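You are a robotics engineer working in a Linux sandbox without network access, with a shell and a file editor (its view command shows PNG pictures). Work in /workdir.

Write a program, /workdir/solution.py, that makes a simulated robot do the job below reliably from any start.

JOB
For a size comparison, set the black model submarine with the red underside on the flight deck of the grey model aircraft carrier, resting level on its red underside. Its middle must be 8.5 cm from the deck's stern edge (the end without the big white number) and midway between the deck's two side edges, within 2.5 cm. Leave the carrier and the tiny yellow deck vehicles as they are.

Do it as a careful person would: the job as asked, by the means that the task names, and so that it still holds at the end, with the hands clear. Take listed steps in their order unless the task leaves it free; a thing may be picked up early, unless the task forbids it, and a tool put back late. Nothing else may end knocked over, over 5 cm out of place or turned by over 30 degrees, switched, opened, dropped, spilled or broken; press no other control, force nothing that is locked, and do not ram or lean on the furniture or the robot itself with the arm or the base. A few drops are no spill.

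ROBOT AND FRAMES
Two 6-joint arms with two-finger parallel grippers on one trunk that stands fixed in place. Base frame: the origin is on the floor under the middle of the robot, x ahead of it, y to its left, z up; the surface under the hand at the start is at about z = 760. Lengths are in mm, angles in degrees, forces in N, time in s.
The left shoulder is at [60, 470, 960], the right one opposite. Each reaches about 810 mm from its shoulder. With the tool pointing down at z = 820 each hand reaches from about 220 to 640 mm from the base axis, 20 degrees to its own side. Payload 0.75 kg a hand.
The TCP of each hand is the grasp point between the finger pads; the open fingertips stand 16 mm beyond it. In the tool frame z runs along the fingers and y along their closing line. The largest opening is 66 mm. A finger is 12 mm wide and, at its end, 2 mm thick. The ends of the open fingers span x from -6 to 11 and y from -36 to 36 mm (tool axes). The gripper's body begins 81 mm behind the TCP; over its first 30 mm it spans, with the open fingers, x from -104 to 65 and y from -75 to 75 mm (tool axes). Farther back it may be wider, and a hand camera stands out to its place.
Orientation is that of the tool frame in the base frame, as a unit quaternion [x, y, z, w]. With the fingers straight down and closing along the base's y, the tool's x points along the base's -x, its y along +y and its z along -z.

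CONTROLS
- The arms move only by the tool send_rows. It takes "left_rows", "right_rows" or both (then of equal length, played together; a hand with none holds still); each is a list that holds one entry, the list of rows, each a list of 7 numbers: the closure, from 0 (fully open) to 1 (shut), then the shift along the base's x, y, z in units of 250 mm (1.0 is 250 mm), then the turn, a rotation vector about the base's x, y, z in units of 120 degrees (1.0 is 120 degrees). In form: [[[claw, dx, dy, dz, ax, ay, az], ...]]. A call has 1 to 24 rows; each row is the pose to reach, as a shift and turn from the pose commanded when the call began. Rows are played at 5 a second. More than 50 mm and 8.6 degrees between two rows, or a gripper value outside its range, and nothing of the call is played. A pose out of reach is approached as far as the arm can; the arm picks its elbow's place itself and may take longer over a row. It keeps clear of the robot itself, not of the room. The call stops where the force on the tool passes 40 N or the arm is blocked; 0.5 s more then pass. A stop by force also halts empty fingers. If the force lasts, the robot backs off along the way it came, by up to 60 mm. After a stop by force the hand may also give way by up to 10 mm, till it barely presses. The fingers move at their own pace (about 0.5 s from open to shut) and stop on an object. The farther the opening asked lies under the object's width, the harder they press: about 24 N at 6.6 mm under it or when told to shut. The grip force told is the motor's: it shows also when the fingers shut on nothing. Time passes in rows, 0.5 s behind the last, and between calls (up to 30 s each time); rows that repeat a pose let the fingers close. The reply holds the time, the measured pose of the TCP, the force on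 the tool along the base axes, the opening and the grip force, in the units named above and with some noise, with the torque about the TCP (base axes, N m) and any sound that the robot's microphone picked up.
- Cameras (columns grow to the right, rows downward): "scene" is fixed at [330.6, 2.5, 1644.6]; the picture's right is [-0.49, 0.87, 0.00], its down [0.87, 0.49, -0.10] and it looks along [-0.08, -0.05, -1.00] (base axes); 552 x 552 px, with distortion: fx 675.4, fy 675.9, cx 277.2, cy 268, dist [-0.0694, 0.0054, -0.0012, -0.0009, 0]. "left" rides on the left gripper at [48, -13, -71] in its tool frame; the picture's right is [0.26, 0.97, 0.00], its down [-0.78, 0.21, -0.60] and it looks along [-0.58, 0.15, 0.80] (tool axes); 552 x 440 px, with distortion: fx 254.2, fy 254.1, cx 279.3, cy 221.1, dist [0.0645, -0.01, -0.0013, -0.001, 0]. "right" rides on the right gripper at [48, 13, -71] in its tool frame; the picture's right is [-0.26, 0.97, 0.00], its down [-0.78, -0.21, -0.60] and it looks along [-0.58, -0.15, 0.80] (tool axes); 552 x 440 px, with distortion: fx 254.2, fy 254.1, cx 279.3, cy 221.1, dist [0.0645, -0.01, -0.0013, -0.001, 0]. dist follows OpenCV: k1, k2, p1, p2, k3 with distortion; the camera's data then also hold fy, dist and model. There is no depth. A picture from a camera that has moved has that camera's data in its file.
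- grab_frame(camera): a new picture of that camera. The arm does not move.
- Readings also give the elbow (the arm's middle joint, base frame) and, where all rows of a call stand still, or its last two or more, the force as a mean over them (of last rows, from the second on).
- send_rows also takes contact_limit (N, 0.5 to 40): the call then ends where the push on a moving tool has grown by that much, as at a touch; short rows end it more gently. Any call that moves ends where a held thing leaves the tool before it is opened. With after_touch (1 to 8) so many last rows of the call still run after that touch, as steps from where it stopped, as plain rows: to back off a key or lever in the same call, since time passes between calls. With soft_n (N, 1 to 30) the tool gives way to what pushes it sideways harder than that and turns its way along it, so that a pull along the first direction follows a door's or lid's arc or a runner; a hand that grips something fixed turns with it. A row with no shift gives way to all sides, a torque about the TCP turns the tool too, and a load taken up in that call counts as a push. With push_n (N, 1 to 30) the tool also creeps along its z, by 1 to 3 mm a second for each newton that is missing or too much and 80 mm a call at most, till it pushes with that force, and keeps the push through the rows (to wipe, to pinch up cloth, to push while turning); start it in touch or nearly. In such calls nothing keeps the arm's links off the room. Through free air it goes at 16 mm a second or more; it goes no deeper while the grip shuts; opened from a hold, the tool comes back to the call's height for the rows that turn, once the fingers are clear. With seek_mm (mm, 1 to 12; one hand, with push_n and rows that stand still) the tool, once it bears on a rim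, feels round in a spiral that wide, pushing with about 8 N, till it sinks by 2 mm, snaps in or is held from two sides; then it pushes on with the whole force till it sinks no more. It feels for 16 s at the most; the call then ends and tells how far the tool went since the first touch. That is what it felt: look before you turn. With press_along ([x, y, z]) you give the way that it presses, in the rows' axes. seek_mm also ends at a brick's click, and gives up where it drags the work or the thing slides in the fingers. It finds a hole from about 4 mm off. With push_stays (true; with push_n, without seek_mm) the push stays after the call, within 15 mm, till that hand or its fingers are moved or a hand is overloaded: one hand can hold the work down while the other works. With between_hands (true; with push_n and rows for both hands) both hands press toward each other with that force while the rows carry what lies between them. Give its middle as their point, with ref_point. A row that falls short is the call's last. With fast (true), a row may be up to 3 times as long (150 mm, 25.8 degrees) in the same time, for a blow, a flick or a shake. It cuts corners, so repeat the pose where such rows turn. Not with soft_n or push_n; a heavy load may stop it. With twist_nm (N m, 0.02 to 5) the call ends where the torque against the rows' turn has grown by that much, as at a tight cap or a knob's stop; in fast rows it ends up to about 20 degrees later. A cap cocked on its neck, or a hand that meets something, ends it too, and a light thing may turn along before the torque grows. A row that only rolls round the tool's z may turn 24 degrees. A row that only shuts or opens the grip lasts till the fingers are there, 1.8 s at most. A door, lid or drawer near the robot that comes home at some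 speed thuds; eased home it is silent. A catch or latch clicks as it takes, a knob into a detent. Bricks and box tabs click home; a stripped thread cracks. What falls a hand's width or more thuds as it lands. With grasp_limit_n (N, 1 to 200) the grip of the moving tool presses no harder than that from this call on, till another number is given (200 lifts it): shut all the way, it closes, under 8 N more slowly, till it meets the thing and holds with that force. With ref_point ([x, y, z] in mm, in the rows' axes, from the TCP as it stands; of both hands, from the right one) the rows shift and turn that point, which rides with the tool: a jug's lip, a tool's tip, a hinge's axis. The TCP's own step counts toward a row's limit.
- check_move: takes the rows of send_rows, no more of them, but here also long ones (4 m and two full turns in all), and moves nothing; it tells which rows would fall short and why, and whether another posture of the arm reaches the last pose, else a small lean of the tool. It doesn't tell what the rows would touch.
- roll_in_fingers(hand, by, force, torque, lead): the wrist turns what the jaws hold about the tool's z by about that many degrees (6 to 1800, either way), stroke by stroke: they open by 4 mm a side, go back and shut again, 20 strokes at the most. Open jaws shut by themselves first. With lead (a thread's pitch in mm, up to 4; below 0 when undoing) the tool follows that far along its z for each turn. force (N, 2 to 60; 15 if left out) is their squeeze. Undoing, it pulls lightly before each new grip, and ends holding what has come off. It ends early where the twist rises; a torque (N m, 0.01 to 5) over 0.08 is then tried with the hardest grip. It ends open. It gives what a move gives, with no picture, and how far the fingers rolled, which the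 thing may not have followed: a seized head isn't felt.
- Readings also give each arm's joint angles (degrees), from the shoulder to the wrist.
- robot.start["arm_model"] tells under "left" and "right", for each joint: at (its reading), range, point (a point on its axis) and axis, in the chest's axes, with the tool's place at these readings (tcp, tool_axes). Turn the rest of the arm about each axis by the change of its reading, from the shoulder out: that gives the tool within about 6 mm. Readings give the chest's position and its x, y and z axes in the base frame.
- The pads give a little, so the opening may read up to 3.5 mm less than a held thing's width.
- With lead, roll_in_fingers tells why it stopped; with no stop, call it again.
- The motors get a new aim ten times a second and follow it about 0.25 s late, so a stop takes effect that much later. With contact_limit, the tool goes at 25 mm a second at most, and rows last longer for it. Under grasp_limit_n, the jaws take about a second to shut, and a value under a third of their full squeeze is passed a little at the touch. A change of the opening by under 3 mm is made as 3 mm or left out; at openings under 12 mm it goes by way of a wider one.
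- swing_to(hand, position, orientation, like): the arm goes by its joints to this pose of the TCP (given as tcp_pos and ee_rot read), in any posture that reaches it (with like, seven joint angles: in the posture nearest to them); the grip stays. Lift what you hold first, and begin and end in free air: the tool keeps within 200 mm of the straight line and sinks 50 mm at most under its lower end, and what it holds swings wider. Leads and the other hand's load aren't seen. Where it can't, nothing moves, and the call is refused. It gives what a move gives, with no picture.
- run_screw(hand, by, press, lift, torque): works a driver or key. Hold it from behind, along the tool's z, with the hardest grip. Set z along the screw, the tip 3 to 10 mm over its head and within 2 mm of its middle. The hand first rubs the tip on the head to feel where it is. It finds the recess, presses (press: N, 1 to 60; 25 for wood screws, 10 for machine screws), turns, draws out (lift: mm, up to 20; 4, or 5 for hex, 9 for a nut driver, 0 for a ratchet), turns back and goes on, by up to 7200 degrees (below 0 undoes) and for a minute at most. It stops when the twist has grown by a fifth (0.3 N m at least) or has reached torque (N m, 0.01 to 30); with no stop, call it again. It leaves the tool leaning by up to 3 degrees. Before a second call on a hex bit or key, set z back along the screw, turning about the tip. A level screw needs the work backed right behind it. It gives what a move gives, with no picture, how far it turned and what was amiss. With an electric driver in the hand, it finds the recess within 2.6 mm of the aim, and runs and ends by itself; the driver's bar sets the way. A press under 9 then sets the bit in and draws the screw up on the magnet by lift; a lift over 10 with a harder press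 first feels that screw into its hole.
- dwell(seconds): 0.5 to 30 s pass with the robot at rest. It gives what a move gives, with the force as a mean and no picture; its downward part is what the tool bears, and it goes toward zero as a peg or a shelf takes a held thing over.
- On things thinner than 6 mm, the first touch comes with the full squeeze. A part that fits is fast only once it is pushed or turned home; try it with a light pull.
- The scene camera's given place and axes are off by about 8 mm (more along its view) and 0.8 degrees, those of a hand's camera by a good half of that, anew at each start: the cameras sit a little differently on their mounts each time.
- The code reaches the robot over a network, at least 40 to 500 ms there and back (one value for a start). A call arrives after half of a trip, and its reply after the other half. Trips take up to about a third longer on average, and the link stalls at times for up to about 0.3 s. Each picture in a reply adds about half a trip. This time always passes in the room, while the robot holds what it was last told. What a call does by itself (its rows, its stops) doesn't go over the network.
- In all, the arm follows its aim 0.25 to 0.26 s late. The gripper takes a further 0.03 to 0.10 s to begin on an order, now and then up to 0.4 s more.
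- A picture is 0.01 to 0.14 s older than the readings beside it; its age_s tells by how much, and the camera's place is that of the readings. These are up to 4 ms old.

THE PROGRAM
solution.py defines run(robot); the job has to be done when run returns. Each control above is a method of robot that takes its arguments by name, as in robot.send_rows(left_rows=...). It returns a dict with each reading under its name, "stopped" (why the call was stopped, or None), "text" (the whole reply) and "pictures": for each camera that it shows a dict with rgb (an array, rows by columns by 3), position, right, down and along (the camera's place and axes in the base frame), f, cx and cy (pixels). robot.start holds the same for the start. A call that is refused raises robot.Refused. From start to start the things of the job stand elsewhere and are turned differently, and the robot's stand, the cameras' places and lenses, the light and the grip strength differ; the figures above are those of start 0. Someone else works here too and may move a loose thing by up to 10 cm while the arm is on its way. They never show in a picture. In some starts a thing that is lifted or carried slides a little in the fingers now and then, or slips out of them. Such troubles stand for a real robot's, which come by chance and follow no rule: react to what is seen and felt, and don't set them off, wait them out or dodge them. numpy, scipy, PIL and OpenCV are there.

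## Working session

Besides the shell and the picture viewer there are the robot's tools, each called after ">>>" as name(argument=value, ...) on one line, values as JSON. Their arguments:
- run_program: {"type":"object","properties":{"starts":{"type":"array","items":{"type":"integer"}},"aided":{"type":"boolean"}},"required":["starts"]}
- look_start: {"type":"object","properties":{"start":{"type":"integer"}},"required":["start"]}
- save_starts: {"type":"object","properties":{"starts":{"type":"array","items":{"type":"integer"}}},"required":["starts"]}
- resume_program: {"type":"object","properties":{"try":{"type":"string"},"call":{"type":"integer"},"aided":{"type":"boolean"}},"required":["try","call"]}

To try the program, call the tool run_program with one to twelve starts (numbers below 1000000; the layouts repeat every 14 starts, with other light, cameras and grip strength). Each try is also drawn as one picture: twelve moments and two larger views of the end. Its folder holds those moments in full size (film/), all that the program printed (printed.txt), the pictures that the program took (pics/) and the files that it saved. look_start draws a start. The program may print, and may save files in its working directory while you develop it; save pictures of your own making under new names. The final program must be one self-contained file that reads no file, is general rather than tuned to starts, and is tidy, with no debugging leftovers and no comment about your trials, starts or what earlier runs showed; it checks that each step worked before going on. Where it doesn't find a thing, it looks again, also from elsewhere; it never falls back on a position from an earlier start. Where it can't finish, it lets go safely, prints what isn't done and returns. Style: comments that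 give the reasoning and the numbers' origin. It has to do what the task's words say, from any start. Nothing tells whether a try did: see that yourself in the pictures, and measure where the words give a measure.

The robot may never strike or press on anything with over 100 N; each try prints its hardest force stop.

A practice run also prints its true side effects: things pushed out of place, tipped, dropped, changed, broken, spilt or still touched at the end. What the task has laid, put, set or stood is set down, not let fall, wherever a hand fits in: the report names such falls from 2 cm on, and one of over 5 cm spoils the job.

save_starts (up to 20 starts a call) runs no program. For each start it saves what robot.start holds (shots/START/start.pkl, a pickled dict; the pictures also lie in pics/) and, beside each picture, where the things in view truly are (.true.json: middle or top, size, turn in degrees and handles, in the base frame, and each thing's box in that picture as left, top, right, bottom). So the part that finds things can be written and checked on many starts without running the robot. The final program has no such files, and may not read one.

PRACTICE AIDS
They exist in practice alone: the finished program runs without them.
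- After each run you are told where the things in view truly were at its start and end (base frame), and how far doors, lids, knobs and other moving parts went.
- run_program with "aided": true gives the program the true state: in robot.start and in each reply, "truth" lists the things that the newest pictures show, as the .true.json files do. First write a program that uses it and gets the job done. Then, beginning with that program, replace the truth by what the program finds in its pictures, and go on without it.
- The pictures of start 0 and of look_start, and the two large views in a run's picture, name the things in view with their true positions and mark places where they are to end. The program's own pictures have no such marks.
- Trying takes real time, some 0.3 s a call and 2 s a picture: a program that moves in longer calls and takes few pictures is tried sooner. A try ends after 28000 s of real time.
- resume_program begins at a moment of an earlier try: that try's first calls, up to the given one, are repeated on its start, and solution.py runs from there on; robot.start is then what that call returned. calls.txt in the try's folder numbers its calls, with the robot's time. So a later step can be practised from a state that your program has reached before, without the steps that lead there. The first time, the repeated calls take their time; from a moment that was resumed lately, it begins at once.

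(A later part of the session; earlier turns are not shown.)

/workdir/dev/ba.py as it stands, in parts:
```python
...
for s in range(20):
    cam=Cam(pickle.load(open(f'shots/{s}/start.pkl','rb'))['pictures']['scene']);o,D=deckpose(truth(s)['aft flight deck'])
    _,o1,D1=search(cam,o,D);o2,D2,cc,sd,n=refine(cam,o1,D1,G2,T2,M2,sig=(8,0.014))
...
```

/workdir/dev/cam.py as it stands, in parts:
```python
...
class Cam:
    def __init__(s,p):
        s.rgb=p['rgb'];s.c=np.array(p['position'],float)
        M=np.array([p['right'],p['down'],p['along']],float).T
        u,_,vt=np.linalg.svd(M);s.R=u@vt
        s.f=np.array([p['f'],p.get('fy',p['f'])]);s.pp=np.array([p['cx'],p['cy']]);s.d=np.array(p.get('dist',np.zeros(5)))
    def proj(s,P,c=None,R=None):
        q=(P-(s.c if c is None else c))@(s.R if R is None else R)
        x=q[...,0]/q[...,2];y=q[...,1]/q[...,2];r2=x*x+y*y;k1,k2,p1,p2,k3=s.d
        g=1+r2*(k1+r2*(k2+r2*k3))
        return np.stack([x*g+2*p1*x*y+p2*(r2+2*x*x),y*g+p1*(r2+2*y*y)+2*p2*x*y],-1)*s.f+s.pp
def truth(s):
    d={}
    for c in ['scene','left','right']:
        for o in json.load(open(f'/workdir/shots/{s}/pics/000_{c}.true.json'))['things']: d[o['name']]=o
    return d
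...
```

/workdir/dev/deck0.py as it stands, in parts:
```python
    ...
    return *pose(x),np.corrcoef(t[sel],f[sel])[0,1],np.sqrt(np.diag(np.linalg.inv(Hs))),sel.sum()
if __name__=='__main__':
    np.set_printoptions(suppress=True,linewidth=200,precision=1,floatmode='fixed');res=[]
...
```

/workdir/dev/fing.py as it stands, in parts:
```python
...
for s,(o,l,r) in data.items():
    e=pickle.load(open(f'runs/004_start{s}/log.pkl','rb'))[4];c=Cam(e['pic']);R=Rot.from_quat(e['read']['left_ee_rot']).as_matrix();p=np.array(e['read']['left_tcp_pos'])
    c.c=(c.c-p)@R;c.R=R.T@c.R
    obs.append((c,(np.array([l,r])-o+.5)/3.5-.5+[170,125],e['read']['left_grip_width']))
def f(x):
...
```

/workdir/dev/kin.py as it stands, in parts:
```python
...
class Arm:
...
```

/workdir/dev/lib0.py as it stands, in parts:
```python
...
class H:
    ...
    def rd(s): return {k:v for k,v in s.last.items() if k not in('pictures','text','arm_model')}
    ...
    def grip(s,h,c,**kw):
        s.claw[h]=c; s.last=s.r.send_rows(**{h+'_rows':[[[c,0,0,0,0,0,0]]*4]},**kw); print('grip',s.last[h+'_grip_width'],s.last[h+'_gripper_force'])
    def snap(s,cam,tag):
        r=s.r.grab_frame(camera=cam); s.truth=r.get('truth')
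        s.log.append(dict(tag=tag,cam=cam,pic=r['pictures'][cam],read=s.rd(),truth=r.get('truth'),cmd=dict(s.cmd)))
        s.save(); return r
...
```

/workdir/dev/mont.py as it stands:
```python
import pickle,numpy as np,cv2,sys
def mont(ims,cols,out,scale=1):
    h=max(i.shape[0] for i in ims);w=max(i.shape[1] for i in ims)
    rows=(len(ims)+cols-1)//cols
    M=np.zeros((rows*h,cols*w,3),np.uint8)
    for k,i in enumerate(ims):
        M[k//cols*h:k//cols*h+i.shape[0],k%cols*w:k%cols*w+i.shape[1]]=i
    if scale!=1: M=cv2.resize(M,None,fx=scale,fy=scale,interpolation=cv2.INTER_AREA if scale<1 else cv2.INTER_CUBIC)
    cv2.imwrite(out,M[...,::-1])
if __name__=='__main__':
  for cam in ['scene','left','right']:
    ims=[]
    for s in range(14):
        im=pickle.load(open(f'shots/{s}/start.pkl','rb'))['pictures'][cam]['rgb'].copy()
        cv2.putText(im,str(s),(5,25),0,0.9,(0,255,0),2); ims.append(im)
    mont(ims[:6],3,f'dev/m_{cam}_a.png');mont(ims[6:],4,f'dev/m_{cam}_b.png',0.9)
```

View /workdir/dev/t.png

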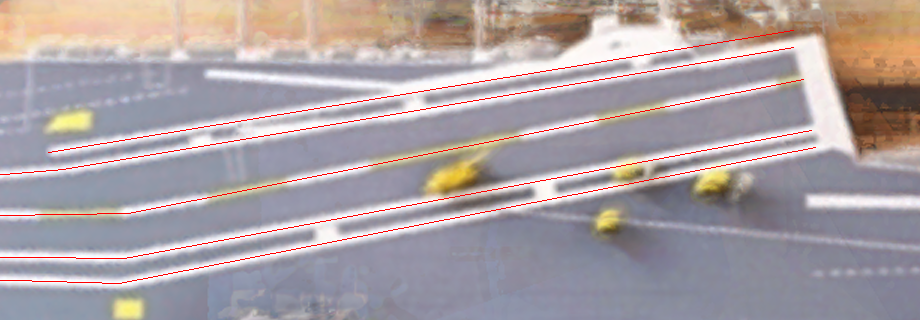

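```bash
cd /workdir; cat > dev/fing2.py <<'E'
import sys;sys.path.insert(0,'/workdir/dev')
from cam import *
from scipy.optimize import least_squares
from scipy.ndimage import map_coordinates
np.set_printoptions(suppress=True,linewidth=200,precision=2)
def edges(sp,w):
    xa,xb,zb,lx,ly,tx,ty,ox,oz=sp;out=[]
    for sg in(-1,1):
        A=np.array([xa,w/2,16]);B=np.array([xb,w/2,zb]);C=B+[lx,ly,-20];A2=A+[ox,2,oz];E=A2+[tx,ty,-20]
        for a,b in((E,A2),(A,B),(B,C)):
            t=np.linspace(.15,.85,10)[:,None];P=(a+t*(b-a))*[1,sg,1];out.append(np.stack([P,P+sg*0.1*(b-a)*[1,sg,1]/np.linalg.norm(b-a)]))
    return np.concatenate(out,1)
def outline(c,E,sh):
    q=c.proj(E,c.c+sh);t=q[1]-q[0];t/=np.linalg.norm(t,axis=-1,keepdims=True);return q[0],np.stack([-t[...,1],t[...,0]],-1)
def toolcam(pic,rd,h):
    c=Cam(pic);R=Rot.from_quat(rd[h+'_ee_rot']).as_matrix();c.c=np.array([48,-13 if h=='left' else 13,-70.5]);c.R=R.T@c.R
    c.L=cv2.GaussianBlur(np.log(c.rgb.astype(np.float32).mean(2)+15),(0,0),0.8);return c
def S(L,q): return map_coordinates(L,[q[...,1],q[...,0]],order=1,mode='nearest')
def coarse(c,E):
    g=np.stack(np.meshgrid(*[np.arange(-16,16.1,1)]*3),-1).reshape(-1,1,3);_,n=outline(c,E,0);q=c.proj(E[0],c.c+g)
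    sc=np.clip(S(c.L,q+2*n)-S(c.L,q-2*n),-.3,.5).mean(1)-(g[:,0]**2).sum(1)*1e-4;k=sc.argmax();return g[k,0],sc[k]
def measure(c,E,sh,rng=3):
    q,n=outline(c,E,sh);d=np.arange(-rng,rng+.01,.25);P=q[:,None]+d[:,None]*n[:,None];p=np.exp(S(c.L,P+.75*n[:,None]))-np.exp(S(c.L,P-.75*n[:,None]));k=p.argmax(1)
    return q+d[k][:,None]*n,n,(p.max(1)>8)&(k>0)&(k<len(d)-1)
if __name__=='__main__':
    sp=np.array([6,-4,16.4,-10.6,4,2.6,10.8,0,0]);groups=[]
    for s in range(20):
        st=pickle.load(open(f'shots/{s}/start.pkl','rb'))
        for h in('left','right'):
            g=[(toolcam(st['pictures'][h],st,h),st[h+'_grip_width'])]
            if h=='left' and s in(3,8,9,10,11):
                L=pickle.load(open(f'runs/004_start{s}/log.pkl','rb'));g=[(toolcam(L[i]['pic'],L[i]['read'],h),L[i]['read']['left_grip_width']) for i in(4,5,3,7)]
            sh,sc=coarse(g[0][0],edges(sp,g[0][1]))
            if sc>0.3: groups.append([s,h,g,sh])
    print(len(groups))
    for it in range(4):
        M=[[measure(c,edges(sp,w),sh) for c,w in g] for s,h,g,sh in groups]
        def f(x):
            r=[x[7:9]*.5]
            for i,(s,h,g,_) in enumerate(groups):
                sh=x[9+3*i:12+3*i];r.append(sh*.02)
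                for (c,w),(q,n,ok) in zip(g,M[i]): r.append((((c.proj(edges(x[:9],w)[0],c.c+sh)-q)*n).sum(1))[ok])
            return np.concatenate(r)
        r=least_squares(f,np.r_[sp,np.concatenate([g[3] for g in groups])],loss='cauchy',f_scale=.5,max_nfev=15);sp=r.x[:9];SH=r.x[9:].reshape(-1,3)
        for g,sh in zip(groups,SH):g[3]=sh
        print(sp,np.median(abs(r.fun))*1.48,SH.mean(0),SH.std(0))
    for s,h,g,sh in groups:
        if len(g)>1:print(s,sh)
E
time python3 dev/fing2.py
```

```text
27
[ 6.28 -3.76 16.09 -6.7   1.73  3.99  8.77  0.01 -0.01] 0.34159604951936035 [-1.9   0.41  0.35] [3.79 2.37 4.98]
[ 7.66 -2.32 16.04 -6.92  1.86  4.01  8.65 -0.02  0.15] 0.3488283241920008 [-0.44  0.42  0.27] [3.79 2.36 5.03]
[ 8.09 -1.93 16.06 -6.97  1.89  3.94  8.81  0.01 -0.03] 0.3638442118332962 [-0.06  0.41  0.28] [3.78 2.36 5.03]
[ 8.03 -1.94 16.05 -6.93  1.88  4.03  8.56 -0.01  0.19] 0.36507752366510904 [-0.06  0.41  0.26] [3.78 2.36 5.02]
3 [ 1.39  0.74 -7.74]
8 [ 3.53 -0.24  1.73]
9 [-8.96  1.53  1.89]
10 [ 0.18 -1.83  1.45]
11 [ 1.79 -0.74 -2.83]
real	0m50.607s
user	0m51.810s
sys	0m3.278s
```

```bash
cd /workdir; cat > dev/p1_vision.py <<'E'
"""Set the model submarine on the aft flight deck of the model aircraft carrier.

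The arm's readings are off by several millimetres and degrees, while the hull is only 18 mm
thick.  So the scene camera gives rough places only, and every fine move is aimed with the
hand's own camera: the fingertips show where that camera sits, the deck's paint shows how the
hand truly stands, and the submarine's outline shows where it lies, on the table or in the grip.
"""
import cv2
import numpy as np
from scipy.ndimage import map_coordinates
from scipy.optimize import least_squares
from scipy.spatial.transform import Rotation

# ---------------------------------------------------------------------------------------------
# Shapes, in mm, measured on the models from rectified pictures.
# ---------------------------------------------------------------------------------------------
TABLE_Z = 760.0                 # given
BOARD_Z = TABLE_Z + 24.0        # the carrier's wooden display board
DECK_Z = TABLE_Z + 82.0

# Deck frame: x to the bow, y to port, z up.  Its origin is the spot that the job names: 85 mm
# from the stern edge and midway between the side edges (which lie 51 mm to either side there).
DECK_OUTLINE = [(-87, 30), (-51, 27), (-50, 34), (-21, 35), (-16, 51), (211, 51), (298, 62),
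                (310, 19), (424, 5), (474, -5), (475, -36), (411, -49), (339, -49), (294, -85),
                (37, -76), (34, -55), (-49, -45), (-64, -35), (-84, -28)]
DECK_PAINT = [  # (width, middle line) of each white or yellow mark
    (2.8, [(-80.7, 5.0), (45.7, 15.6), (289.1, 56.4)]),
    (2.6, [(-77.4, -1.1), (67.6, 1.2), (292.5, 45.8)]),
    (3.0, [(-62.6, -12.5), (66.1, -13.8), (295.3, 28.8)]),
    (3.0, [(-51.8, -19.0), (64.4, -22.3), (296.4, 23.1)]),
    (3.0, [(40.9, 21.4), (289.1, 62.1)]),
    (3.0, [(92.4, 47.5), (158.2, 42.8)]),
    (4.0, [(293.8, 5.1), (421.8, 3.1)]),
    (4.0, [(295.5, -41.3), (437.5, -30.1)]),
    (3.0, [(-86.6, 29.8), (-83.6, -27.6)]),
    (6.5, [(62.7, -31.0), (71.4, -31.0)]),
    (6.0, [(40.8, 30.8), (53.8, 32.2)])]
ISLAND = ((95, -75, 0), (160, -22, 86))     # box round the tower, masts included

# Submarine frame: x to its bow, z through the sail, the origin in the middle of the hull's axis.
HULL_X = [-65, -55, -45, -35, -25, 50, 56, 62, 67, 71, 73.5, 75]
HULL_R = [1.5, 5.0, 7.3, 8.5, 8.8, 8.8, 8.5, 7.6, 6.2, 4.3, 2.6, 0.0]
HULL_RADIUS = 8.8
STERN_PLANES = (-63.0, -56.0, 12.0)         # red: aft edge, fore edge, half span

# Tool frame: corners of the fingertip on the +y side, with y counted from its gripping face.
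TIP_FRONT = np.array([8.0, 0.0, 16.0])
TIP_BACK = np.array([-2.0, 0.0, 16.0])
FINGER_EDGES = [(TIP_FRONT + (4.0, 10.6, -20), TIP_FRONT + (0, 2, 0)), (TIP_FRONT, TIP_BACK),
                (TIP_BACK, TIP_BACK + (-6.9, 1.9, -20))]


# ---------------------------------------------------------------------------------------------
# Geometry.  A pose is a 4 x 4 matrix.
# ---------------------------------------------------------------------------------------------
def pose(place=(0, 0, 0), yaw=0.0, pitch=0.0, roll=0.0):
    """Turned about z by yaw, then about its x by roll, then nose up by pitch (degrees)."""
    T = np.eye(4)
    T[:3, :3] = Rotation.from_euler("ZXY", [yaw, roll, -pitch], degrees=True).as_matrix()
    T[:3, 3] = place
    return T


def nudged(T, shift, turn=(0, 0, 0)):
    """T shifted, and turned about its own origin by a rotation vector (degrees, outer axes)."""
    out = T.copy()
    out[:3, :3] = Rotation.from_rotvec(turn, degrees=True).as_matrix() @ T[:3, :3]
    out[:3, 3] += shift
    return out


def gap(A, B):
    """The shift and the rotation vector (degrees) that take pose A to pose B, as six numbers."""
    turn = Rotation.from_matrix(B[:3, :3] @ A[:3, :3].T).as_rotvec(degrees=True)
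    return np.r_[B[:3, 3] - A[:3, 3], turn]


def apply(T, points):
    return np.asarray(points, float) @ T[:3, :3].T + T[:3, 3]


def heading(T):
    return np.degrees(np.arctan2(T[1, 0], T[0, 0]))


def unit(v):
    return v / np.linalg.norm(v, axis=-1, keepdims=True)


inv = np.linalg.inv
norm = np.linalg.norm


class Raster:
    """A grid of points on a plane z = 0, for looking at that plane from straight above."""

    def __init__(self, x0, x1, y0, y1, step):
        x, y = np.meshgrid(np.arange(x0, x1, step), np.arange(y0, y1, step))
        self.points = np.stack([x, y, np.zeros_like(x)], -1).astype(float)
        self.x, self.y, self.step = self.points[..., 0], self.points[..., 1], step

    def polygon(self, corners):
        pixels = (np.array(corners) - self.points[0, 0, :2]) / self.step
        mask = np.zeros(self.x.shape, np.uint8)
        return cv2.fillPoly(mask, [np.round(pixels).astype(np.int32)], 1) > 0


def blur(image, sigma):
    return cv2.GaussianBlur(image.astype(np.float32), (0, 0), sigma)


# ---------------------------------------------------------------------------------------------
# Pictures
# ---------------------------------------------------------------------------------------------
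class View:
    """A picture with its lens and the camera's pose (x right, y down, z along the view)."""

    def __init__(self, picture):
        self.rgb = picture["rgb"].astype(np.float32)
        self.focal = np.array([picture["f"], picture.get("fy", picture["f"])])
        self.centre = np.array([picture["cx"], picture["cy"]])
        self.dist = picture.get("dist", np.zeros(5))
        axes = np.array([picture["right"], picture["down"], picture["along"]], float).T
        self.pose = pose(picture["position"])
        self.pose[:3, :3] = Rotation.from_matrix(axes).as_matrix()

    @property
    def eye(self):
        return self.pose[:3, 3]

    def project(self, points):
        local = (points - self.eye) @ self.pose[:3, :3]
        depth = np.maximum(local[..., 2], 1.0)
        # Far outside the picture the distortion polynomial would fold points back into it.
        x, y = (np.clip(local[..., k] / depth, -1.5, 1.5) for k in (0, 1))
        k1, k2, p1, p2, k3 = self.dist
        r2 = x * x + y * y
        radial = 1 + r2 * (k1 + r2 * (k2 + r2 * k3))
        bent = np.stack([x * radial + 2 * p1 * x * y + p2 * (r2 + 2 * x * x),
                         y * radial + p1 * (r2 + 2 * y * y) + 2 * p2 * x * y], -1)
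        return bent * self.focal + self.centre

    def inside(self, pixels, margin=1):
        size = np.array(self.rgb.shape[1::-1])
        return ((pixels >= margin) & (pixels <= size - 1 - margin)).all(-1)

    def rectify(self, points):
        """The colours seen at a grid of points, and which of the points are in the picture."""
        pixels = self.project(points).astype(np.float32)
        colours = cv2.remap(self.rgb, pixels, None, cv2.INTER_LINEAR,
                            borderMode=cv2.BORDER_REPLICATE)
        return colours, self.inside(pixels)


def sample(image, pixels):
    return map_coordinates(image, [pixels[..., 1], pixels[..., 0]], order=1, mode="nearest")


def with_normals(view, points, outward):
    """Pixels of outline points, and their outward unit normals in the picture."""
    pixels = view.project(points)
    return pixels, unit(view.project(points + 0.1 * outward) - pixels)


def fit_outline(view, brightness, outline, sigma, reaches, least_step):
    """Move a dark thing's outline onto the edges in the picture.

    outline(x) gives pixels and outward normals for the corrections x, whose expected sizes are
    sigma.  Each round looks `reach` pixels either way for the steepest rise in brightness.
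    Returns x, and which outline points then lie on an edge and which are in the picture.
    """
    x = np.zeros(len(sigma))
    for reach in reaches:
        pixels, normals = outline(x)
        offsets = np.arange(-reach, reach + 0.1, 0.25)
        line = pixels[:, None] + offsets[:, None] * normals[:, None]
        rise = (sample(brightness, line + normals[:, None])
                - sample(brightness, line - normals[:, None]))
        best = (rise * (1 - 0.4 * (offsets / reach) ** 2)).argmax(1)
        edge = line[np.arange(len(line)), best]
        seen = view.inside(pixels, 3)
        found = seen & (rise[np.arange(len(line)), best] > least_step)

        def misses(x):
            return ((outline(x)[0] - edge) * normals).sum(1)

        def residuals(x):
            # A Cauchy loss on the edges alone: strays count little, the prior stays quadratic.
            miss = misses(x)[found] / (0.25 * reach)
            return np.r_[np.sign(miss) * np.sqrt(np.log1p(miss ** 2)), x / sigma]

        x = least_squares(residuals, x, x_scale=sigma, max_nfev=12).x
    return x, found & (abs(misses(x)) < 1.2), seen


# ------------------------------------------- the deck ----------------------------------------
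class DeckPlan(Raster):
    """The deck's paint, drawn from the stern up to x = bow_end."""

    def __init__(self, bow_end, step):
        super().__init__(-100, bow_end, -90, 70, step)
        self.paint = np.zeros(self.x.shape, np.float32)
        for width, corners in DECK_PAINT:
            for a, b in zip(np.array(corners[:-1]), np.array(corners[1:])):
                t = unit(b - a)
                along = (self.points[..., :2] - a) @ t
                across = (self.points[..., :2] - a) @ (-t[1], t[0])
                cover = (np.clip((width / 2 - abs(across)) / step + 0.5, 0, 1)
                         * np.clip(np.minimum(along, norm(b - a) - along) / step + 0.7, 0, 1))
                self.paint = np.maximum(self.paint, cover.astype(np.float32))
        (x0, _, _), (x1, y1, _) = ISLAND
        island = (self.x > x0) & (self.x < x1) & (self.y < y1)
        self.flat = self.polygon(DECK_OUTLINE) & ~island
        # Zero on average, so that a surface that is bright all over scores nothing.
        self.pattern = (blur(self.paint, 1.5 / step) - blur(self.paint, 5 / step)) * self.flat


AFT_DECK = DeckPlan(220, 1.0)       # as much as a hand's camera sees
WHOLE_DECK = DeckPlan(480, 1.0)
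ROUGH_DECK = DeckPlan(300, 2.0)


def painted(view, points, step):
    """Thin bright marks (0 to 1) at a grid of points, the level round them, and what is seen."""
    colours, seen = view.rectify(points)
    red = np.ascontiguousarray(colours[..., 0])     # white and yellow both stand out in red
    size = int(9 / step) | 1                        # wider than any mark
    ground = cv2.morphologyEx(red, cv2.MORPH_OPEN, np.ones((size, size), np.uint8))
    full = np.minimum(0.7 * ground + 15, np.maximum(255 - ground, 30))
    return np.clip((red - ground) / full, 0, 1) * seen, ground, seen


def search_deck(view, plan, guess, span, turns):
    """Best match of the paint for each turn, within span of the guess; the best ones first."""
    area = Raster(-100 - span, plan.x.max() + span + 1, -90 - span, 70 + span, plan.step)
    matches = []
    for turn in turns:
        turned = guess @ pose(yaw=turn)
        marks = painted(view, apply(turned, area.points), plan.step)[0]
        scores = cv2.matchTemplate(blur(marks, 1 / plan.step), plan.pattern, cv2.TM_CCORR)
        _, score, _, (i, j) = cv2.minMaxLoc(scores)
        matches.append((score, turned @ pose((i * plan.step - span, j * plan.step - span, 0))))
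    return [match for _, match in sorted(matches, key=lambda m: -m[0])]


def fit_deck(view, plan, guess, shift_sigma, turn_sigma):
    """Align the paint with the picture in all six axes, turning about the camera.

    Returns the deck's pose as this camera sees it, the correlation, and the area used (mm2).
    """
    prior = np.repeat([shift_sigma, np.radians(turn_sigma)], 3) ** -2.0
    in_camera = inv(view.pose) @ guess
    x = np.zeros(6)
    for sigma in [3.0] * 6 + [2.0] * 6 + [1.2] * 6:
        deck = nudged(view.pose, x[:3], np.degrees(x[3:])) @ in_camera
        points = apply(deck, plan.points)
        marks, ground, seen = painted(view, points, plan.step)
        if (seen & plan.flat).sum() < 2000:
            return deck, 0.0, 0
        # Fingers, arms and the submarine are much darker than the deck; so is the floor astern.
        lit = (ground > 0.55 * np.percentile(ground[seen & plan.flat], 70)) | (plan.x < -78)
        use = (cv2.erode((seen & lit).astype(np.uint8), np.ones((5, 5))) > 0) & plan.flat
        cover = blur(use, sigma) + 1e-3
        image, model = blur(marks * use, sigma) / cover, blur(plan.paint * use, sigma) / cover
        if use.sum() < 2000 or min(model[use].std(), image[use].std()) < 0.01:
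            return deck, 0.0, 0
        gain, bias = np.polyfit(model[use], image[use], 1)
        miss = image[use] - gain * model[use] - bias
        # How the model's brightness along each ray changes as the deck moves in space.
        rays, up = points[use] - view.eye, deck[:3, 2]
        slope = np.stack(np.gradient(model)[::-1], -1)[use] @ deck[:3, :2].T
        slope -= np.outer((slope * rays).sum(1) / (rays @ up), up)
        J = -gain * np.c_[slope, np.cross(rays, slope)]
        # Blurred samples are not independent: about 4 pi sigma^2 of them count as one.
        noise = max(1.5 * miss.std(), 0.02)
        weighted = J.T / (noise ** 2 + miss ** 2) / (4 * np.pi * sigma ** 2)
        x += np.linalg.solve(weighted @ J + np.diag(prior), weighted @ miss - prior * x)
    return deck, np.corrcoef(model[use], image[use])[0, 1], int(use.sum())


def deck_in_scene(view):
    """The deck's pose in a scene picture, at any place and turn before the robot, or None."""
    rough = search_deck(view, ROUGH_DECK, pose((450, 0, DECK_Z)), 560, range(0, 360, 3))
    fits = []
    for guess in rough[:3]:
        guess = search_deck(view, AFT_DECK, guess, 12, (-2, -1, 0, 1, 2))[0]
        fits.append(fit_deck(view, WHOLE_DECK, guess, 8.0, 0.8))    # the camera's stated errors
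    deck, match, area = max(fits, key=lambda fit: fit[1])
    if match < 0.6 or area < 12000:
        return None
    # The deck's height is known better than its distance from the camera.
    ray = deck[:3, 3] - view.eye
    return pose(view.eye + ray * (DECK_Z - view.eye[2]) / ray[2], heading(deck))


def deck_in_hand_view(view, guess, span):
    """The deck's pose as a hand's camera sees it, within span of the guess, or None."""
    starts = search_deck(view, AFT_DECK, guess, span, range(-10, 11, 2))[:3]
    deck, match, area = max((fit_deck(view, AFT_DECK, start, 20.0, 6.0) for start in starts),
                            key=lambda fit: fit[1])
    return deck if match > 0.8 and area > 4000 else None


# ----------------------------------------- the fingers ---------------------------------------
def camera_shift(view, opening):
    """How far a hand's camera sits from its stated place (view in the tool frame), or None."""
    t = np.linspace(0.15, 0.85, 10)[:, None]
    points = np.concatenate([a + t * (b - a) for a, b in FINGER_EDGES]) + (0, opening / 2, 0)
    ways = np.repeat([unit(b - a) for a, b in FINGER_EDGES], len(t), 0)
    points, ways = np.r_[points, points * (1, -1, 1)], np.r_[ways, -ways * (1, -1, 1)]
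    outward = np.cross(unit(points - view.eye), ways)
    brightness = blur(np.log(view.rgb.mean(2) + 15), 0.8)

    # Try every shift up to 18 mm, four times the stated error, and refine the best.
    shifts = np.stack(np.meshgrid(*[np.arange(-18.0, 18.1)] * 3), -1).reshape(-1, 1, 3)
    pixels, normals = view.project(points - shifts), with_normals(view, points, outward)[1]
    rise = sample(brightness, pixels + 2 * normals) - sample(brightness, pixels - 2 * normals)
    rough = shifts[np.clip(rise, -0.3, 0.4).mean(1).argmax(), 0]
    x, on_edge, _ = fit_outline(view, brightness,
                                lambda x: with_normals(view, points - rough - x, outward),
                                np.full(3, 3.0), (3, 2, 2), 0.08)
    return rough + x if on_edge.reshape(2, -1).mean(1).min() > 0.55 else None


# ---------------------------------------- the submarine --------------------------------------
def redness(rgb):
    """About 0.45 on the red paint, 0 on anything grey and under 0.15 on wood."""
    r, g, b = np.moveaxis(rgb, -1, 0)
    return (r - 2 * g + b) / (r + g + b + 30)


def lightness(rgb):
    """Falls by 1.5 or more from wood or deck to either hull colour, little between the two."""
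    return np.log(rgb + 8) @ np.float32([1.0, 1.5, -0.5])


def search_sub(view, frame, area, turns):
    """Best (score, pose) of a dark hull with red stern planes on the plane z = 0 of frame."""
    colours, seen = view.rectify(apply(frame, area.points))
    red = np.clip((redness(colours) - 0.12) / 0.2, 0, 1) * seen
    # Against wood the hull is told by its lack of colour, against the grey deck by its darkness.
    warmth = (colours[..., 0] - colours[..., 2]) / (colours[..., 0] + colours[..., 2] + 10)
    grey = np.clip((0.25 - warmth) / 0.15, 0, 1) * np.clip((190 - colours[..., 1]) / 60, 0, 1)
    disc = cv2.getStructuringElement(cv2.MORPH_ELLIPSE, (int(30 / area.step) | 1,) * 2)
    dark = np.clip(cv2.morphologyEx(lightness(colours), cv2.MORPH_BLACKHAT, disc) - 0.3, 0, 1)
    hulls = [np.maximum(hull, red) * seen for hull in (grey, dark)]

    def mean_over(image, part, rim):
        kernel = part / part.sum() - rim / rim.sum()
        return np.maximum(cv2.filter2D(image.astype(np.float32), -1, kernel.astype(np.float32),
                                       borderType=cv2.BORDER_CONSTANT), 0)

    half = area.step * np.ceil(85 / area.step)
    stamp = Raster(-half, half + 0.1, -half, half + 0.1, area.step).points
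    aft, fore, span = STERN_PLANES
    best = (0.0, frame)
    for turn in turns:
        x, y, _ = np.moveaxis(apply(pose(yaw=-turn), stamp), -1, 0)
        out = np.hypot(y, np.maximum(x - 75, 0)) - np.interp(x, HULL_X, HULL_R)
        body, rim = (out < -1) & (x > fore), (out > 2) & (out < 9) & (x > fore + 5)
        planes = (x > aft - 1) & (x < fore + 1) & (abs(y) > 4) & (abs(y) < span)
        astern = (x > aft - 14) & (x < aft - 5) & (abs(y) < span)
        scores = (np.maximum(*(mean_over(hull, body, rim) for hull in hulls))
                  * np.sqrt(mean_over(red, planes, astern)))
        j, i = np.unravel_index(scores.argmax(), scores.shape)
        if scores[j, i] > best[0]:
            best = (scores[j, i], frame @ pose(area.points[j, i], turn))
    return best


def sub_outline(view, sub):
    """Pixels and outward normals: both flanks, then the bow's cap, then the stern planes."""
    x = np.r_[np.arange(-50.0, 56, 4), 58, 62, 65, 68, 70.5, 72.5, 74]
    radius = np.interp(x, HULL_X, HULL_R)
    taper = np.interp(x - 0.5, HULL_X, HULL_R) - np.interp(x + 0.5, HULL_X, HULL_R)
    eye = apply(inv(sub), view.eye)
    toward = unit(eye * (0, 1, 1))
    # On each cross section, the two points where the line of sight grazes the hull.
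    sine = np.clip((radius - taper * (eye[0] - x)) / norm(eye[1:]), -0.95, 0.95)[:, None]
    points, outward = [], []
    for side in (1, -1):
        radial = sine * toward + side * np.sqrt(1 - sine ** 2) * np.cross((1, 0, 0), toward)
        points.append(np.outer(x, (1, 0, 0)) + radius[:, None] * radial)
        outward.append(radial + np.outer(taper, (1, 0, 0)))
    aft, fore, span = STERN_PLANES
    for y in (-10.5, -9, -7.5, 7.5, 9, 10.5):
        points.append([(aft, y, 0), (fore, y, 0)])
        outward.append([(-1, 0, 0), (1, 0, 0)])
    points, outward = np.concatenate(points), unit(np.concatenate(outward))
    return with_normals(view, apply(sub, points), outward @ sub[:3, :3].T)


def fit_sub(view, guess, sigma, reaches):
    """Refine the submarine's pose; sigma for its own x, y, z, yaw and pitch.

    Returns the pose and the share of the outline in the picture that lies on edges.
    """
    def moved(x):
        return guess @ pose(x[:3], x[3], x[4])

    x, on_edge, seen = fit_outline(view, blur(lightness(view.rgb), 0.7),
                                   lambda x: sub_outline(view, moved(x)),
                                   np.array(sigma, float), reaches, 0.25)
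    return moved(x), on_edge.sum() / max(seen.sum(), 30)
E
cat > dev/t1.py <<'E'
import sys,time,pickle;sys.path.insert(0,'/workdir/dev')
from p1_vision import *
from cam import truth
np.set_printoptions(suppress=True,linewidth=200,precision=1,floatmode='fixed')
for s in range(20):
    v=View(pickle.load(open(f'shots/{s}/start.pkl','rb'))['pictures']['scene']);T=truth(s);t=time.time()
    d=deck_in_scene(v);t1=time.time()
    sc,sub=search_sub(v,pose((0,0,769)),Raster(120,760,-620,620,2.0),range(0,360,4))
    sub2,q=fit_sub(v,sub,(3,3,.1,3,.1),(3,2,2))
    print(s,None if d is None else (d[:3,3]-T['aft flight deck']['top'],round((heading(d)-T['aft flight deck']['yaw'])%360-180,1)),'sub %.2f %.2f'%(sc,q),sub2[:2,3]-T['model submarine']['centre'][:2],round((heading(sub2)-T['model submarine']['yaw'])%360-180,1),'%.1f %.1f'%(t1-t,time.time()-t1))
E
python3 dev/t1.py 2>&1 | sed 's/np.float64//g; s/array//g'
```

```text
0 (([ 2.9, 15.8,  0.0]), (0.8)) sub 0.69 0.95 [-2.3 12.0] 0.9 9.6 2.5
1 (([-6.0,  3.5,  0.0]), (-0.2)) sub 0.61 0.74 [-7.3  1.2] -0.3 9.6 2.4
2 (([-4.9,  1.5,  0.0]), (0.6)) sub 0.71 0.90 [-9.4 -4.7] 0.6 9.1 2.4
3 (([25.1, -1.9,  0.0]), (-0.0)) sub 0.61 0.88 [22.5 -4.3] 0.1 9.1 2.4
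4 (([5.9, 7.0, 0.0]), (-0.3)) sub 0.64 0.90 [4.2 1.7] -0.3 9.4 2.4
5 (([24.7,  8.0, -0.0]), (0.3)) sub 0.59 0.93 [19.9  4.3] 0.3 9.3 2.6
6 (([3.0, 6.5, 0.0]), (-0.7)) sub 0.66 0.46 [-1.4  5.0] -0.3 9.7 2.6
7 (([12.5,  2.8,  0.0]), (0.3)) sub 0.58 0.88 [12.6  0.5] 0.6 9.9 2.7
8 (([11.3,  2.1,  0.0]), (0.6)) sub 0.79 0.91 [12.7 -1.7] 0.6 9.7 2.5
9 (([17.3,  0.8,  0.0]), (0.5)) sub 0.72 0.91 [15.0 -2.4] 0.7 10.2 2.5
10 (([ -5.9, -11.9,   0.0]), (-0.2)) sub 0.60 0.96 [ -8.8 -12.5] -0.2 9.6 2.5
11 (([1.3, 5.7, 0.0]), (0.5)) sub 0.59 0.85 [-0.5  2.1] 0.7 11.1 2.6
12 (([  3.8, -15.3,  -0.0]), (0.4)) sub 0.22 0.41 [ -0.2 -17.6] 1.4 10.0 2.5
13 (([12.4, 10.9,  0.0]), (0.1)) sub 0.67 0.89 [9.1 9.1] 0.6 10.0 2.5
14 (([-9.0, -8.8,  0.0]), (-0.7)) sub 0.61 0.88 [-10.6  -8.7] -0.7 9.8 2.9
15 (([7.8, 8.7, 0.0]), (-0.4)) sub 0.64 0.91 [7.2 6.8] -0.3 10.7 2.8
16 (([-2.9,  2.5,  0.0]), (-0.1)) sub 0.58 0.93 [-6.8 -0.4] -0.0 10.6 2.9
17 (([ 6.2,  9.0, -0.0]), (-0.6)) sub 0.63 0.93 [3.5 8.8] -0.3 11.2 3.1
18 (([-10.4,  13.9,   0.0]), (0.4)) sub 0.65 0.95 [-10.7   8.1] 0.5 9.9 2.6
19 (([11.5,  1.7,  0.0]), (-0.7)) sub 0.61 0.95 [6.8 1.3] -0.7 11.5 3.5
```

```bash
cd /workdir; cat > dev/t2.py <<'E'
import sys,time,pickle;sys.path.insert(0,'/workdir/dev')
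from p1_vision import *
from cam import truth
from kin import Arm
np.set_printoptions(suppress=True,linewidth=200,precision=1,floatmode='fixed')
def rp(rd):
    T=pose(rd['left_tcp_pos']);T[:3,:3]=Rotation.from_quat(rd['left_ee_rot']).as_matrix();return T
def fk(A,q):
    p,R=A.fk(q);T=pose(p);T[:3,:3]=R;return T
for s in (3,8,9,10,11):
    L=pickle.load(open(f'runs/004_start{s}/log.pkl','rb'));T=truth(s);A=Arm(pickle.load(open(f'shots/{s}/start.pkl','rb')),'left')
    deck=pose(T['aft flight deck']['top'],T['aft flight deck']['yaw']+180);sub=pose(np.array(T['model submarine']['centre'])-(0,0,8),T['model submarine']['yaw']+180)
    v=View(L[4]['pic']);v.pose=inv(rp(L[4]['read']))@v.pose;sh=camera_shift(v,L[4]['read']['left_grip_width']);mount=nudged(v.pose,sh);print(s,'mount',mount[:3,3])
    off=None
    for e in L[3:4]+L[1:3]+L[7:]:
        q=np.array(e['read']['left_joint angles'])[A.idx];R=rp(e['read']);v=View(e['pic'])
        corr=R if off is None else fk(A,q+off)@inv(fk(A,q))@R
        v.pose=corr@mount
        if e['tag'][0]=='d':
            d=deck_in_hand_view(v,deck,40)
            if d is None: print(e['tag'],None);continue
            true=deck@inv(d)@corr
            if off is None:
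                off=least_squares(lambda o:np.r_[gap(fk(A,q+o)@inv(fk(A,q))@R,true)/[2,2,2,.5,.5,.5],o/[1,1,1,3,3,3]],np.zeros(6)).x;print('  off',off,'raw',gap(R,true))
            else: print('  ',e['tag'],gap(corr,true),'raw',gap(R,true))
        else:
            sc,g=search_sub(v,pose(sub[:3,3]),Raster(-160,160,-160,160,2.0),range(0,360,4));f,qq=fit_sub(v,g,(5,5,10,3,4),(8,5,3,2,2))
            print('  ',e['tag'],'%.2f %.2f'%(sc,qq),gap(f,sub))
E
time python3 dev/t2.py
```

```text
3 mount [ 49.2 -12.2 -77.7]
  off [ 0.6  0.1 -0.1 -0.7  0.2  0.4] raw [-3.8 -3.7 -0.7  0.6 -0.1 -0.5]
   d0 [-1.2 -1.5  0.3  0.5 -0.5  0.0] raw [-4.6 -4.5 -0.5  1.0 -0.6 -0.4]
   d1 [ 0.1 -0.4  0.5  0.2  0.2  0.0] raw [-3.6 -3.6 -0.3  0.7  0.1 -0.5]
   d3 [-0.0 -0.4 -0.1  0.1  0.0  0.0] raw [-4.0 -3.8 -0.9  0.6 -0.1 -0.5]
   d4 [-0.1 -0.3  0.2  0.4 -0.0  0.0] raw [-3.9 -3.6 -0.5  0.9 -0.1 -0.5]
   d5 [ 0.3 -0.3  1.1  0.2  0.4  0.1] raw [-2.9 -3.0  0.5  0.8  0.2 -0.4]
   d6 [ 0.5 -1.0  1.4  0.5  0.2  0.1] raw [-2.8 -3.9  0.8  1.0  0.1 -0.4]
   d7 [-0.3  0.0  0.4  0.1  0.1  0.0] raw [-4.4 -3.6 -0.3  0.5  0.0 -0.6]
   d8 [-0.1 -1.0  0.9  0.5 -0.0  0.1] raw [-3.6 -3.8  0.1  1.0 -0.2 -0.4]
   s220 0.66 0.96 [ 3.4 -1.6 -3.7  5.5  0.0 -0.3]
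   s140 0.64 0.96 [ 3.0 -2.0 -2.5  6.6  0.0 -0.5]
   s90 0.66 0.95 [ 2.5  2.2 -3.3 -3.8  0.0  0.1]
   s60 0.64 0.96 [ 2.5 -0.1 -1.9  1.0  0.0 -0.2]
   s40 0.66 0.96 [ 2.4 -0.8 -1.6  1.9  0.0 -0.3]
8 mount [ 51.2 -13.2 -68.0]
  off [-0.8  0.9 -1.8  0.7  3.9  0.5] raw [0.6 1.8 8.0 1.3 3.1 2.4]
   d0 [ 2.7 -3.7 -1.0  1.4 -0.3  0.2] raw [ 0.1 -1.8  7.7  2.4  2.4  2.3]
   d1 [ 3.0 -0.4 -0.1  0.2  0.4  0.3] raw [0.8 1.7 8.0 1.3 3.0 2.4]
   d3 [ 2.3 -0.9  0.8  0.0  0.5  0.2] raw [0.7 1.7 7.9 1.3 3.0 2.4]
   d4 [ 3.0 -0.7  0.0  0.1  0.6  0.1] raw [1.2 1.4 7.9 1.2 3.1 2.4]
   d5 [ 1.8 -3.5 -3.9  1.6 -0.8  0.4] raw [-0.8 -0.9  3.5  2.8  1.7  2.7]
   d6 [ 2.0 -1.5 -0.8  0.9  0.2  0.3] raw [-0.2  0.5  7.3  2.0  2.8  2.5]
   d7 [ 3.5 -0.8  1.2  0.3  0.6  0.2] raw [ 2.4  0.7 10.2  1.3  3.3  2.1]
   d8 [ 2.4  0.2 -0.6  0.2  0.4  0.2] raw [0.1 2.8 6.9 1.6 2.7 2.7]
   s220 0.70 0.96 [ 4.6  6.4 -1.6 -2.9 -2.9  0.1]
   s140 0.71 0.94 [4.7 4.7 1.0 1.9 1.9 0.2]
   s90 0.69 0.81 [3.6 4.3 1.7 0.4 0.4 0.0]
   s60 0.68 0.86 [4.0 3.7 2.3 0.9 0.9 0.2]
   s40 0.67 0.93 [3.9 3.4 2.4 0.7 0.7 0.3]
9 mount [ 38.9 -11.4 -68.1]
  off [-0.1  0.2 -0.8 -0.2  2.2  0.2] raw [-0.8  1.2  0.3  1.2  1.3 -0.7]
   d0 [ 1.7 -0.1 -0.4 -0.3  0.4 -0.2] raw [-0.3  2.8 -0.5  0.8  1.4 -0.6]
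   d1 [ 1.7 -1.0  0.5  0.2  0.5 -0.2] raw [-0.4  1.6  0.4  1.2  1.5 -0.7]
   d3 [ 1.1 -0.9  0.2  0.3  0.4 -0.1] raw [-1.1  1.1  0.1  1.2  1.5 -0.8]
   d4 [ 1.6 -1.4  0.6  0.4  0.4 -0.3] raw [-0.6  1.0  0.7  1.3  1.5 -0.9]
   d5 [ 2.9 -0.5  1.2 -0.0  1.4 -0.2] raw [ 1.1  3.1  1.9  1.1  2.4 -0.6]
   d6 [ 1.3 -0.9  0.6  0.3  0.3 -0.1] raw [-0.4  2.4  0.9  1.4  1.3 -0.5]
   d7 [ 1.5  0.2  0.1  0.1  0.9 -0.1] raw [-0.6  1.0 -0.2  0.9  2.1 -0.8]
   d8 [ 1.5 -1.8  0.8  0.4  0.5 -0.2] raw [-0.6  1.5  1.4  1.4  1.5 -0.7]
   s220 0.64 0.93 [ 3.1  4.7 -7.0 -8.5  0.0  0.3]
   s140 0.62 0.90 [ 3.0  5.9 -6.6 -8.6  0.0  0.3]
   s90 0.64 0.93 [ 3.0  5.0 -3.8 -5.6  0.0  0.2]
   s60 0.63 0.89 [ 3.2  5.1 -2.6 -4.4  0.0  0.1]
   s40 0.61 0.96 [ 3.5  3.5 -0.8 -0.4 -0.0 -0.1]
10 mount [ 48.0 -14.7 -68.3]
  off [-0.9 -0.1 -0.6  2.7  1.9  0.9] raw [ 1.1  0.7  5.9 -2.0  3.3  1.7]
   d0 [-0.7 -0.2 -0.6 -0.0 -0.7 -0.1] raw [-2.1  0.5  5.1 -1.9  2.3  1.3]
   d1 [ 0.8  0.2  0.3  0.2  0.0 -0.2] raw [ 0.2  0.9  5.9 -1.7  3.1  1.4]
   d3 [ 0.8  0.2 -0.1  0.0  0.1 -0.1] raw [ 1.5  0.7  5.5 -2.0  3.1  1.8]
   d4 [ 1.3  0.1  0.1  0.1  0.3 -0.1] raw [ 1.4  0.6  5.9 -1.8  3.3  1.7]
   d5 [ 1.8  0.6  1.0 -0.2  0.6 -0.2] raw [ 0.2  1.0  6.7 -1.9  3.6  1.7]
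   d6 [ 0.8  0.2  0.3  0.1  0.0 -0.2] raw [-0.5  0.9  5.4 -1.6  3.0  1.7]
   d7 [ 0.9  0.7  0.3 -0.0  0.2  0.1] raw [ 2.1  0.9  5.8 -2.3  3.1  1.8]
   d8 [ 0.9  0.2  0.3  0.2 -0.2 -0.0] raw [-0.4  0.5  6.8 -1.6  2.7  1.7]
   s220 0.67 0.96 [ 3.4  0.8 -1.0  2.0  0.0 -0.4]
   s140 0.66 0.96 [ 2.9  2.2 -0.8 -2.6  0.0  0.0]
   s90 0.68 0.94 [ 2.5  2.5 -0.6 -2.6  0.0  0.0]
   s60 0.66 0.91 [ 2.5  2.9 -0.3 -3.1  0.0  0.2]
   s40 0.67 0.95 [ 2.7  0.2  1.2  1.8  0.0 -0.6]
11 mount [ 49.4 -13.6 -72.7]
  off [ 2.6  0.6 -0.8 -7.0  0.4 -0.0] raw [-8.6 -9.1 -8.8  6.1 -4.0 -4.5]
   d0 [ 1.4 -2.7  0.9  0.7  0.2  0.0] raw [-4.8 -7.7 -8.1  6.2 -4.0 -3.6]
   d1 [ 0.6 -2.7  0.4  0.7 -0.1  0.1] raw [-7.1 -8.6 -8.6  6.2 -4.2 -4.0]
   d3 [-0.0 -2.1 -0.0  0.7 -0.1  0.2] raw [-10.5  -9.5  -9.2   6.0  -4.1  -4.7]
   d4 [ 0.5 -2.6  0.1  0.7 -0.0  0.2] raw [-8.5 -8.7 -9.2  6.1 -4.0 -4.4]
   d5 [ 0.8 -2.5  1.3  0.1  0.7 -0.1] raw [-3.7 -5.3 -6.6  5.6 -3.4 -4.1]
   d6 [ 0.6 -3.1  0.6  1.0 -0.0  0.0] raw [-4.9 -7.4 -6.8  6.5 -4.1 -4.1]
   d7 [-0.2 -1.3  0.0  0.5 -0.1  0.2] raw [-12.4 -11.2  -8.3   5.6  -4.0  -5.3]
   d8 [ 0.9 -3.6  0.8  0.7  0.2  0.1] raw [-4.7 -6.7 -9.1  6.3 -3.9 -3.6]
   s220 0.64 0.95 [ 4.9 -1.1 -4.6  5.6  0.0 -0.1]
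   s140 0.66 0.95 [ 4.6 -0.9 -2.9  4.8 -0.0  0.1]
   s90 0.65 0.95 [ 4.4 -1.0 -2.2  3.5 -0.0  0.1]
   s60 0.67 0.99 [ 4.1 -0.8 -1.8  2.9 -0.0  0.1]
   s40 0.66 1.00 [ 3.9 -0.7 -1.3  2.3 -0.0  0.2]
real	1m6.749s
user	1m4.389s
sys	0m2.483s
```

```bash
cd /workdir; grep -o '{"name": "wooden display base[^}]*}' shots/7/pics/000_scene.true.json; cat > dev/e3.py <<'E'
def run(robot):
    h=H(robot)
    h.grip('right',0.4)
    for k,x in enumerate(([0,0,1.],[1.,0,0],[0,0,-1.])):
        z=np.array([0,1.,0]);R=np.array([x,np.cross(z,x),z]).T
        try: h.last=robot.swing_to(hand='right',position=[555,-70,1110],orientation=list(Rot.from_matrix(R).as_quat()))
        except robot.Refused as e: print(e);continue
        h.snap('scene',f'g{k}')
    r=robot.check_move(left_rows=[[[0,-0.6,0,-0.5,0,0,0],[0,1.5,0,0,0,0,0]]]);print(r)
E
cat dev/lib0.py dev/e3.py > solution.py
```

```text
{"name": "wooden display base", "centre": [499.0, -169.0, 775.0], "size": [633.0, 209.0, 30.0], "yaw": 90.0, "tilt": 0, "foot_top_z": [760.0, 790.0], "box": [41, 309, 428, 557]}
```

>>> run_program(starts=[3])

```text
start 3: the program ran to its end; ended at 11 s after 8 calls; force stops 0; side effects: none; picture: runs/005_start3/film.png
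truly, at the start (base frame, mm): model submarine middle [346.0, 49.0, 777.0], turned 90.0 degrees; aft flight deck top [512.0, 35.0, 842.0], turned 90.0 degrees; model aircraft carrier middle [514.0, -154.0, 856.0], turned 90.0 degrees; tiny crash crane middle [527.0, -138.0, 852.0], turned 90.0 degrees; tiny tow tractor middle [511.0, -188.0, 847.0], turned 90.0 degrees; tiny tow tractor middle [528.0, -194.0, 847.0], turned 90.0 degrees; tiny fire truck middle [524.0, -222.0, 849.0], turned 90.0 degrees; sprue stub middle [522.0, -231.0, 848.0], turned 90.0 degrees; wooden display base middle [500.0, -169.0, 775.0], turned 90.0 degrees; ship nameplate middle [584.0, -156.0, 786.0], turned 90.0 degrees; tiny wide-winged bomber middle [603.0, -170.0, 788.0], turned 90.0 degrees; dark runner with a middle pin middle [613.0, -145.0, 765.0], turned 90.0 degrees; tiny swept-wing attack jet middle [606.0, -228.0, 786.0], turned 89.0 degrees; tiny mid-size delta jet middle [605.0, -259.0, 786.0], turned 90.0 degrees; aircraft sprue middle [626.0, -206.0, 778.0], turned 90.0 degrees; sanding stick middle [619.0, -202.0, 761.0], turned 90.0 degrees
truly, at the end (base frame, mm): model submarine middle [346.0, 49.0, 777.0], turned 90.0 degrees; aft flight deck top [512.0, 35.0, 842.0], turned 90.0 degrees; tiny crash crane middle [527.0, -138.0, 852.0], turned 90.0 degrees; model aircraft carrier middle [514.0, -154.0, 856.0], turned 90.0 degrees; ship nameplate middle [584.0, -156.0, 786.0], turned 90.0 degrees; tiny wide-winged bomber middle [603.0, -170.0, 788.0], turned 90.0 degrees; wooden display base middle [500.0, -169.0, 775.0], turned 90.0 degrees; dark runner with a middle pin middle [613.0, -145.0, 765.0], turned 90.0 degrees; tiny folded-wing radar plane middle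 [645.0, -153.0, 772.0], turned 90.0 degrees; tiny swept-wing attack jet middle [606.0, -228.0, 786.0], turned 89.0 degrees; sprue corner middle [653.0, -12.0, 762.0], turned 90.0 degrees; aircraft sprue middle [626.0, -206.0, 778.0], turned 90.0 degrees; dark T-shaped runner middle [629.0, 45.0, 765.0], turned 90.0 degrees; tiny narrow delta jet middle [653.0, -186.0, 769.0], turned 90.0 degrees; thick dark runner with an end pin middle [619.0, 63.0, 765.0], turned 90.0 degrees; plain dark runner middle [627.0, -198.0, 765.0], turned 90.0 degrees
grip 40.0 0.1
{'stopped': None, 'text': 'left hand would fall short: row 2 (row 2: the arm is stretched; short by 186.0 mm and 0.0 degrees; no clear posture reaches the last pose from here)', 'left hand would fall short': 'row 2 (row 2: the arm is stretched; short by 186.0 mm and 0.0 degrees; no clear posture reaches the last pose from here)', 'pictures': {}}
```

```bash
cd /workdir; cat > dev/t3.py <<'E'
import sys,time,pickle;sys.path.insert(0,'/workdir/dev')
from p1_vision import *
from mont import mont
ims=[]
for e in pickle.load(open('runs/005_start3/log.pkl','rb')):
    rd=e['read'];T=pose(rd['right_tcp_pos']);T[:3,:3]=Rotation.from_quat(rd['right_ee_rot']).as_matrix();v=View(e['pic']);v.pose[0,3]-=17
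    g=Raster(-260,40,-130,130,0.5);P=np.stack([g.y,0*g.x,g.x],-1) if e['tag']=='g1' else np.stack([0*g.x,g.y,g.x],-1)
    a=(255*(v.rectify(apply(T,P))[0]/255)**0.5).astype(np.uint8)
    for z in range(-250,40,50): cv2.line(a,((z+260)*2,0),((z+260)*2,520),(0,255,0));cv2.putText(a,str(z),((z+260)*2+2,12),0,.4,(0,90,0))
    for y in range(-100,130,50): cv2.line(a,(0,(y+130)*2),(600,(y+130)*2),(0,255,0));cv2.putText(a,str(y),(2,(y+130)*2-2),0,.4,(0,90,0))
    ims.append(a)
mont(ims,3,'dev/t.png')
E
python3 dev/t3.py
```

```text
(no output)
```

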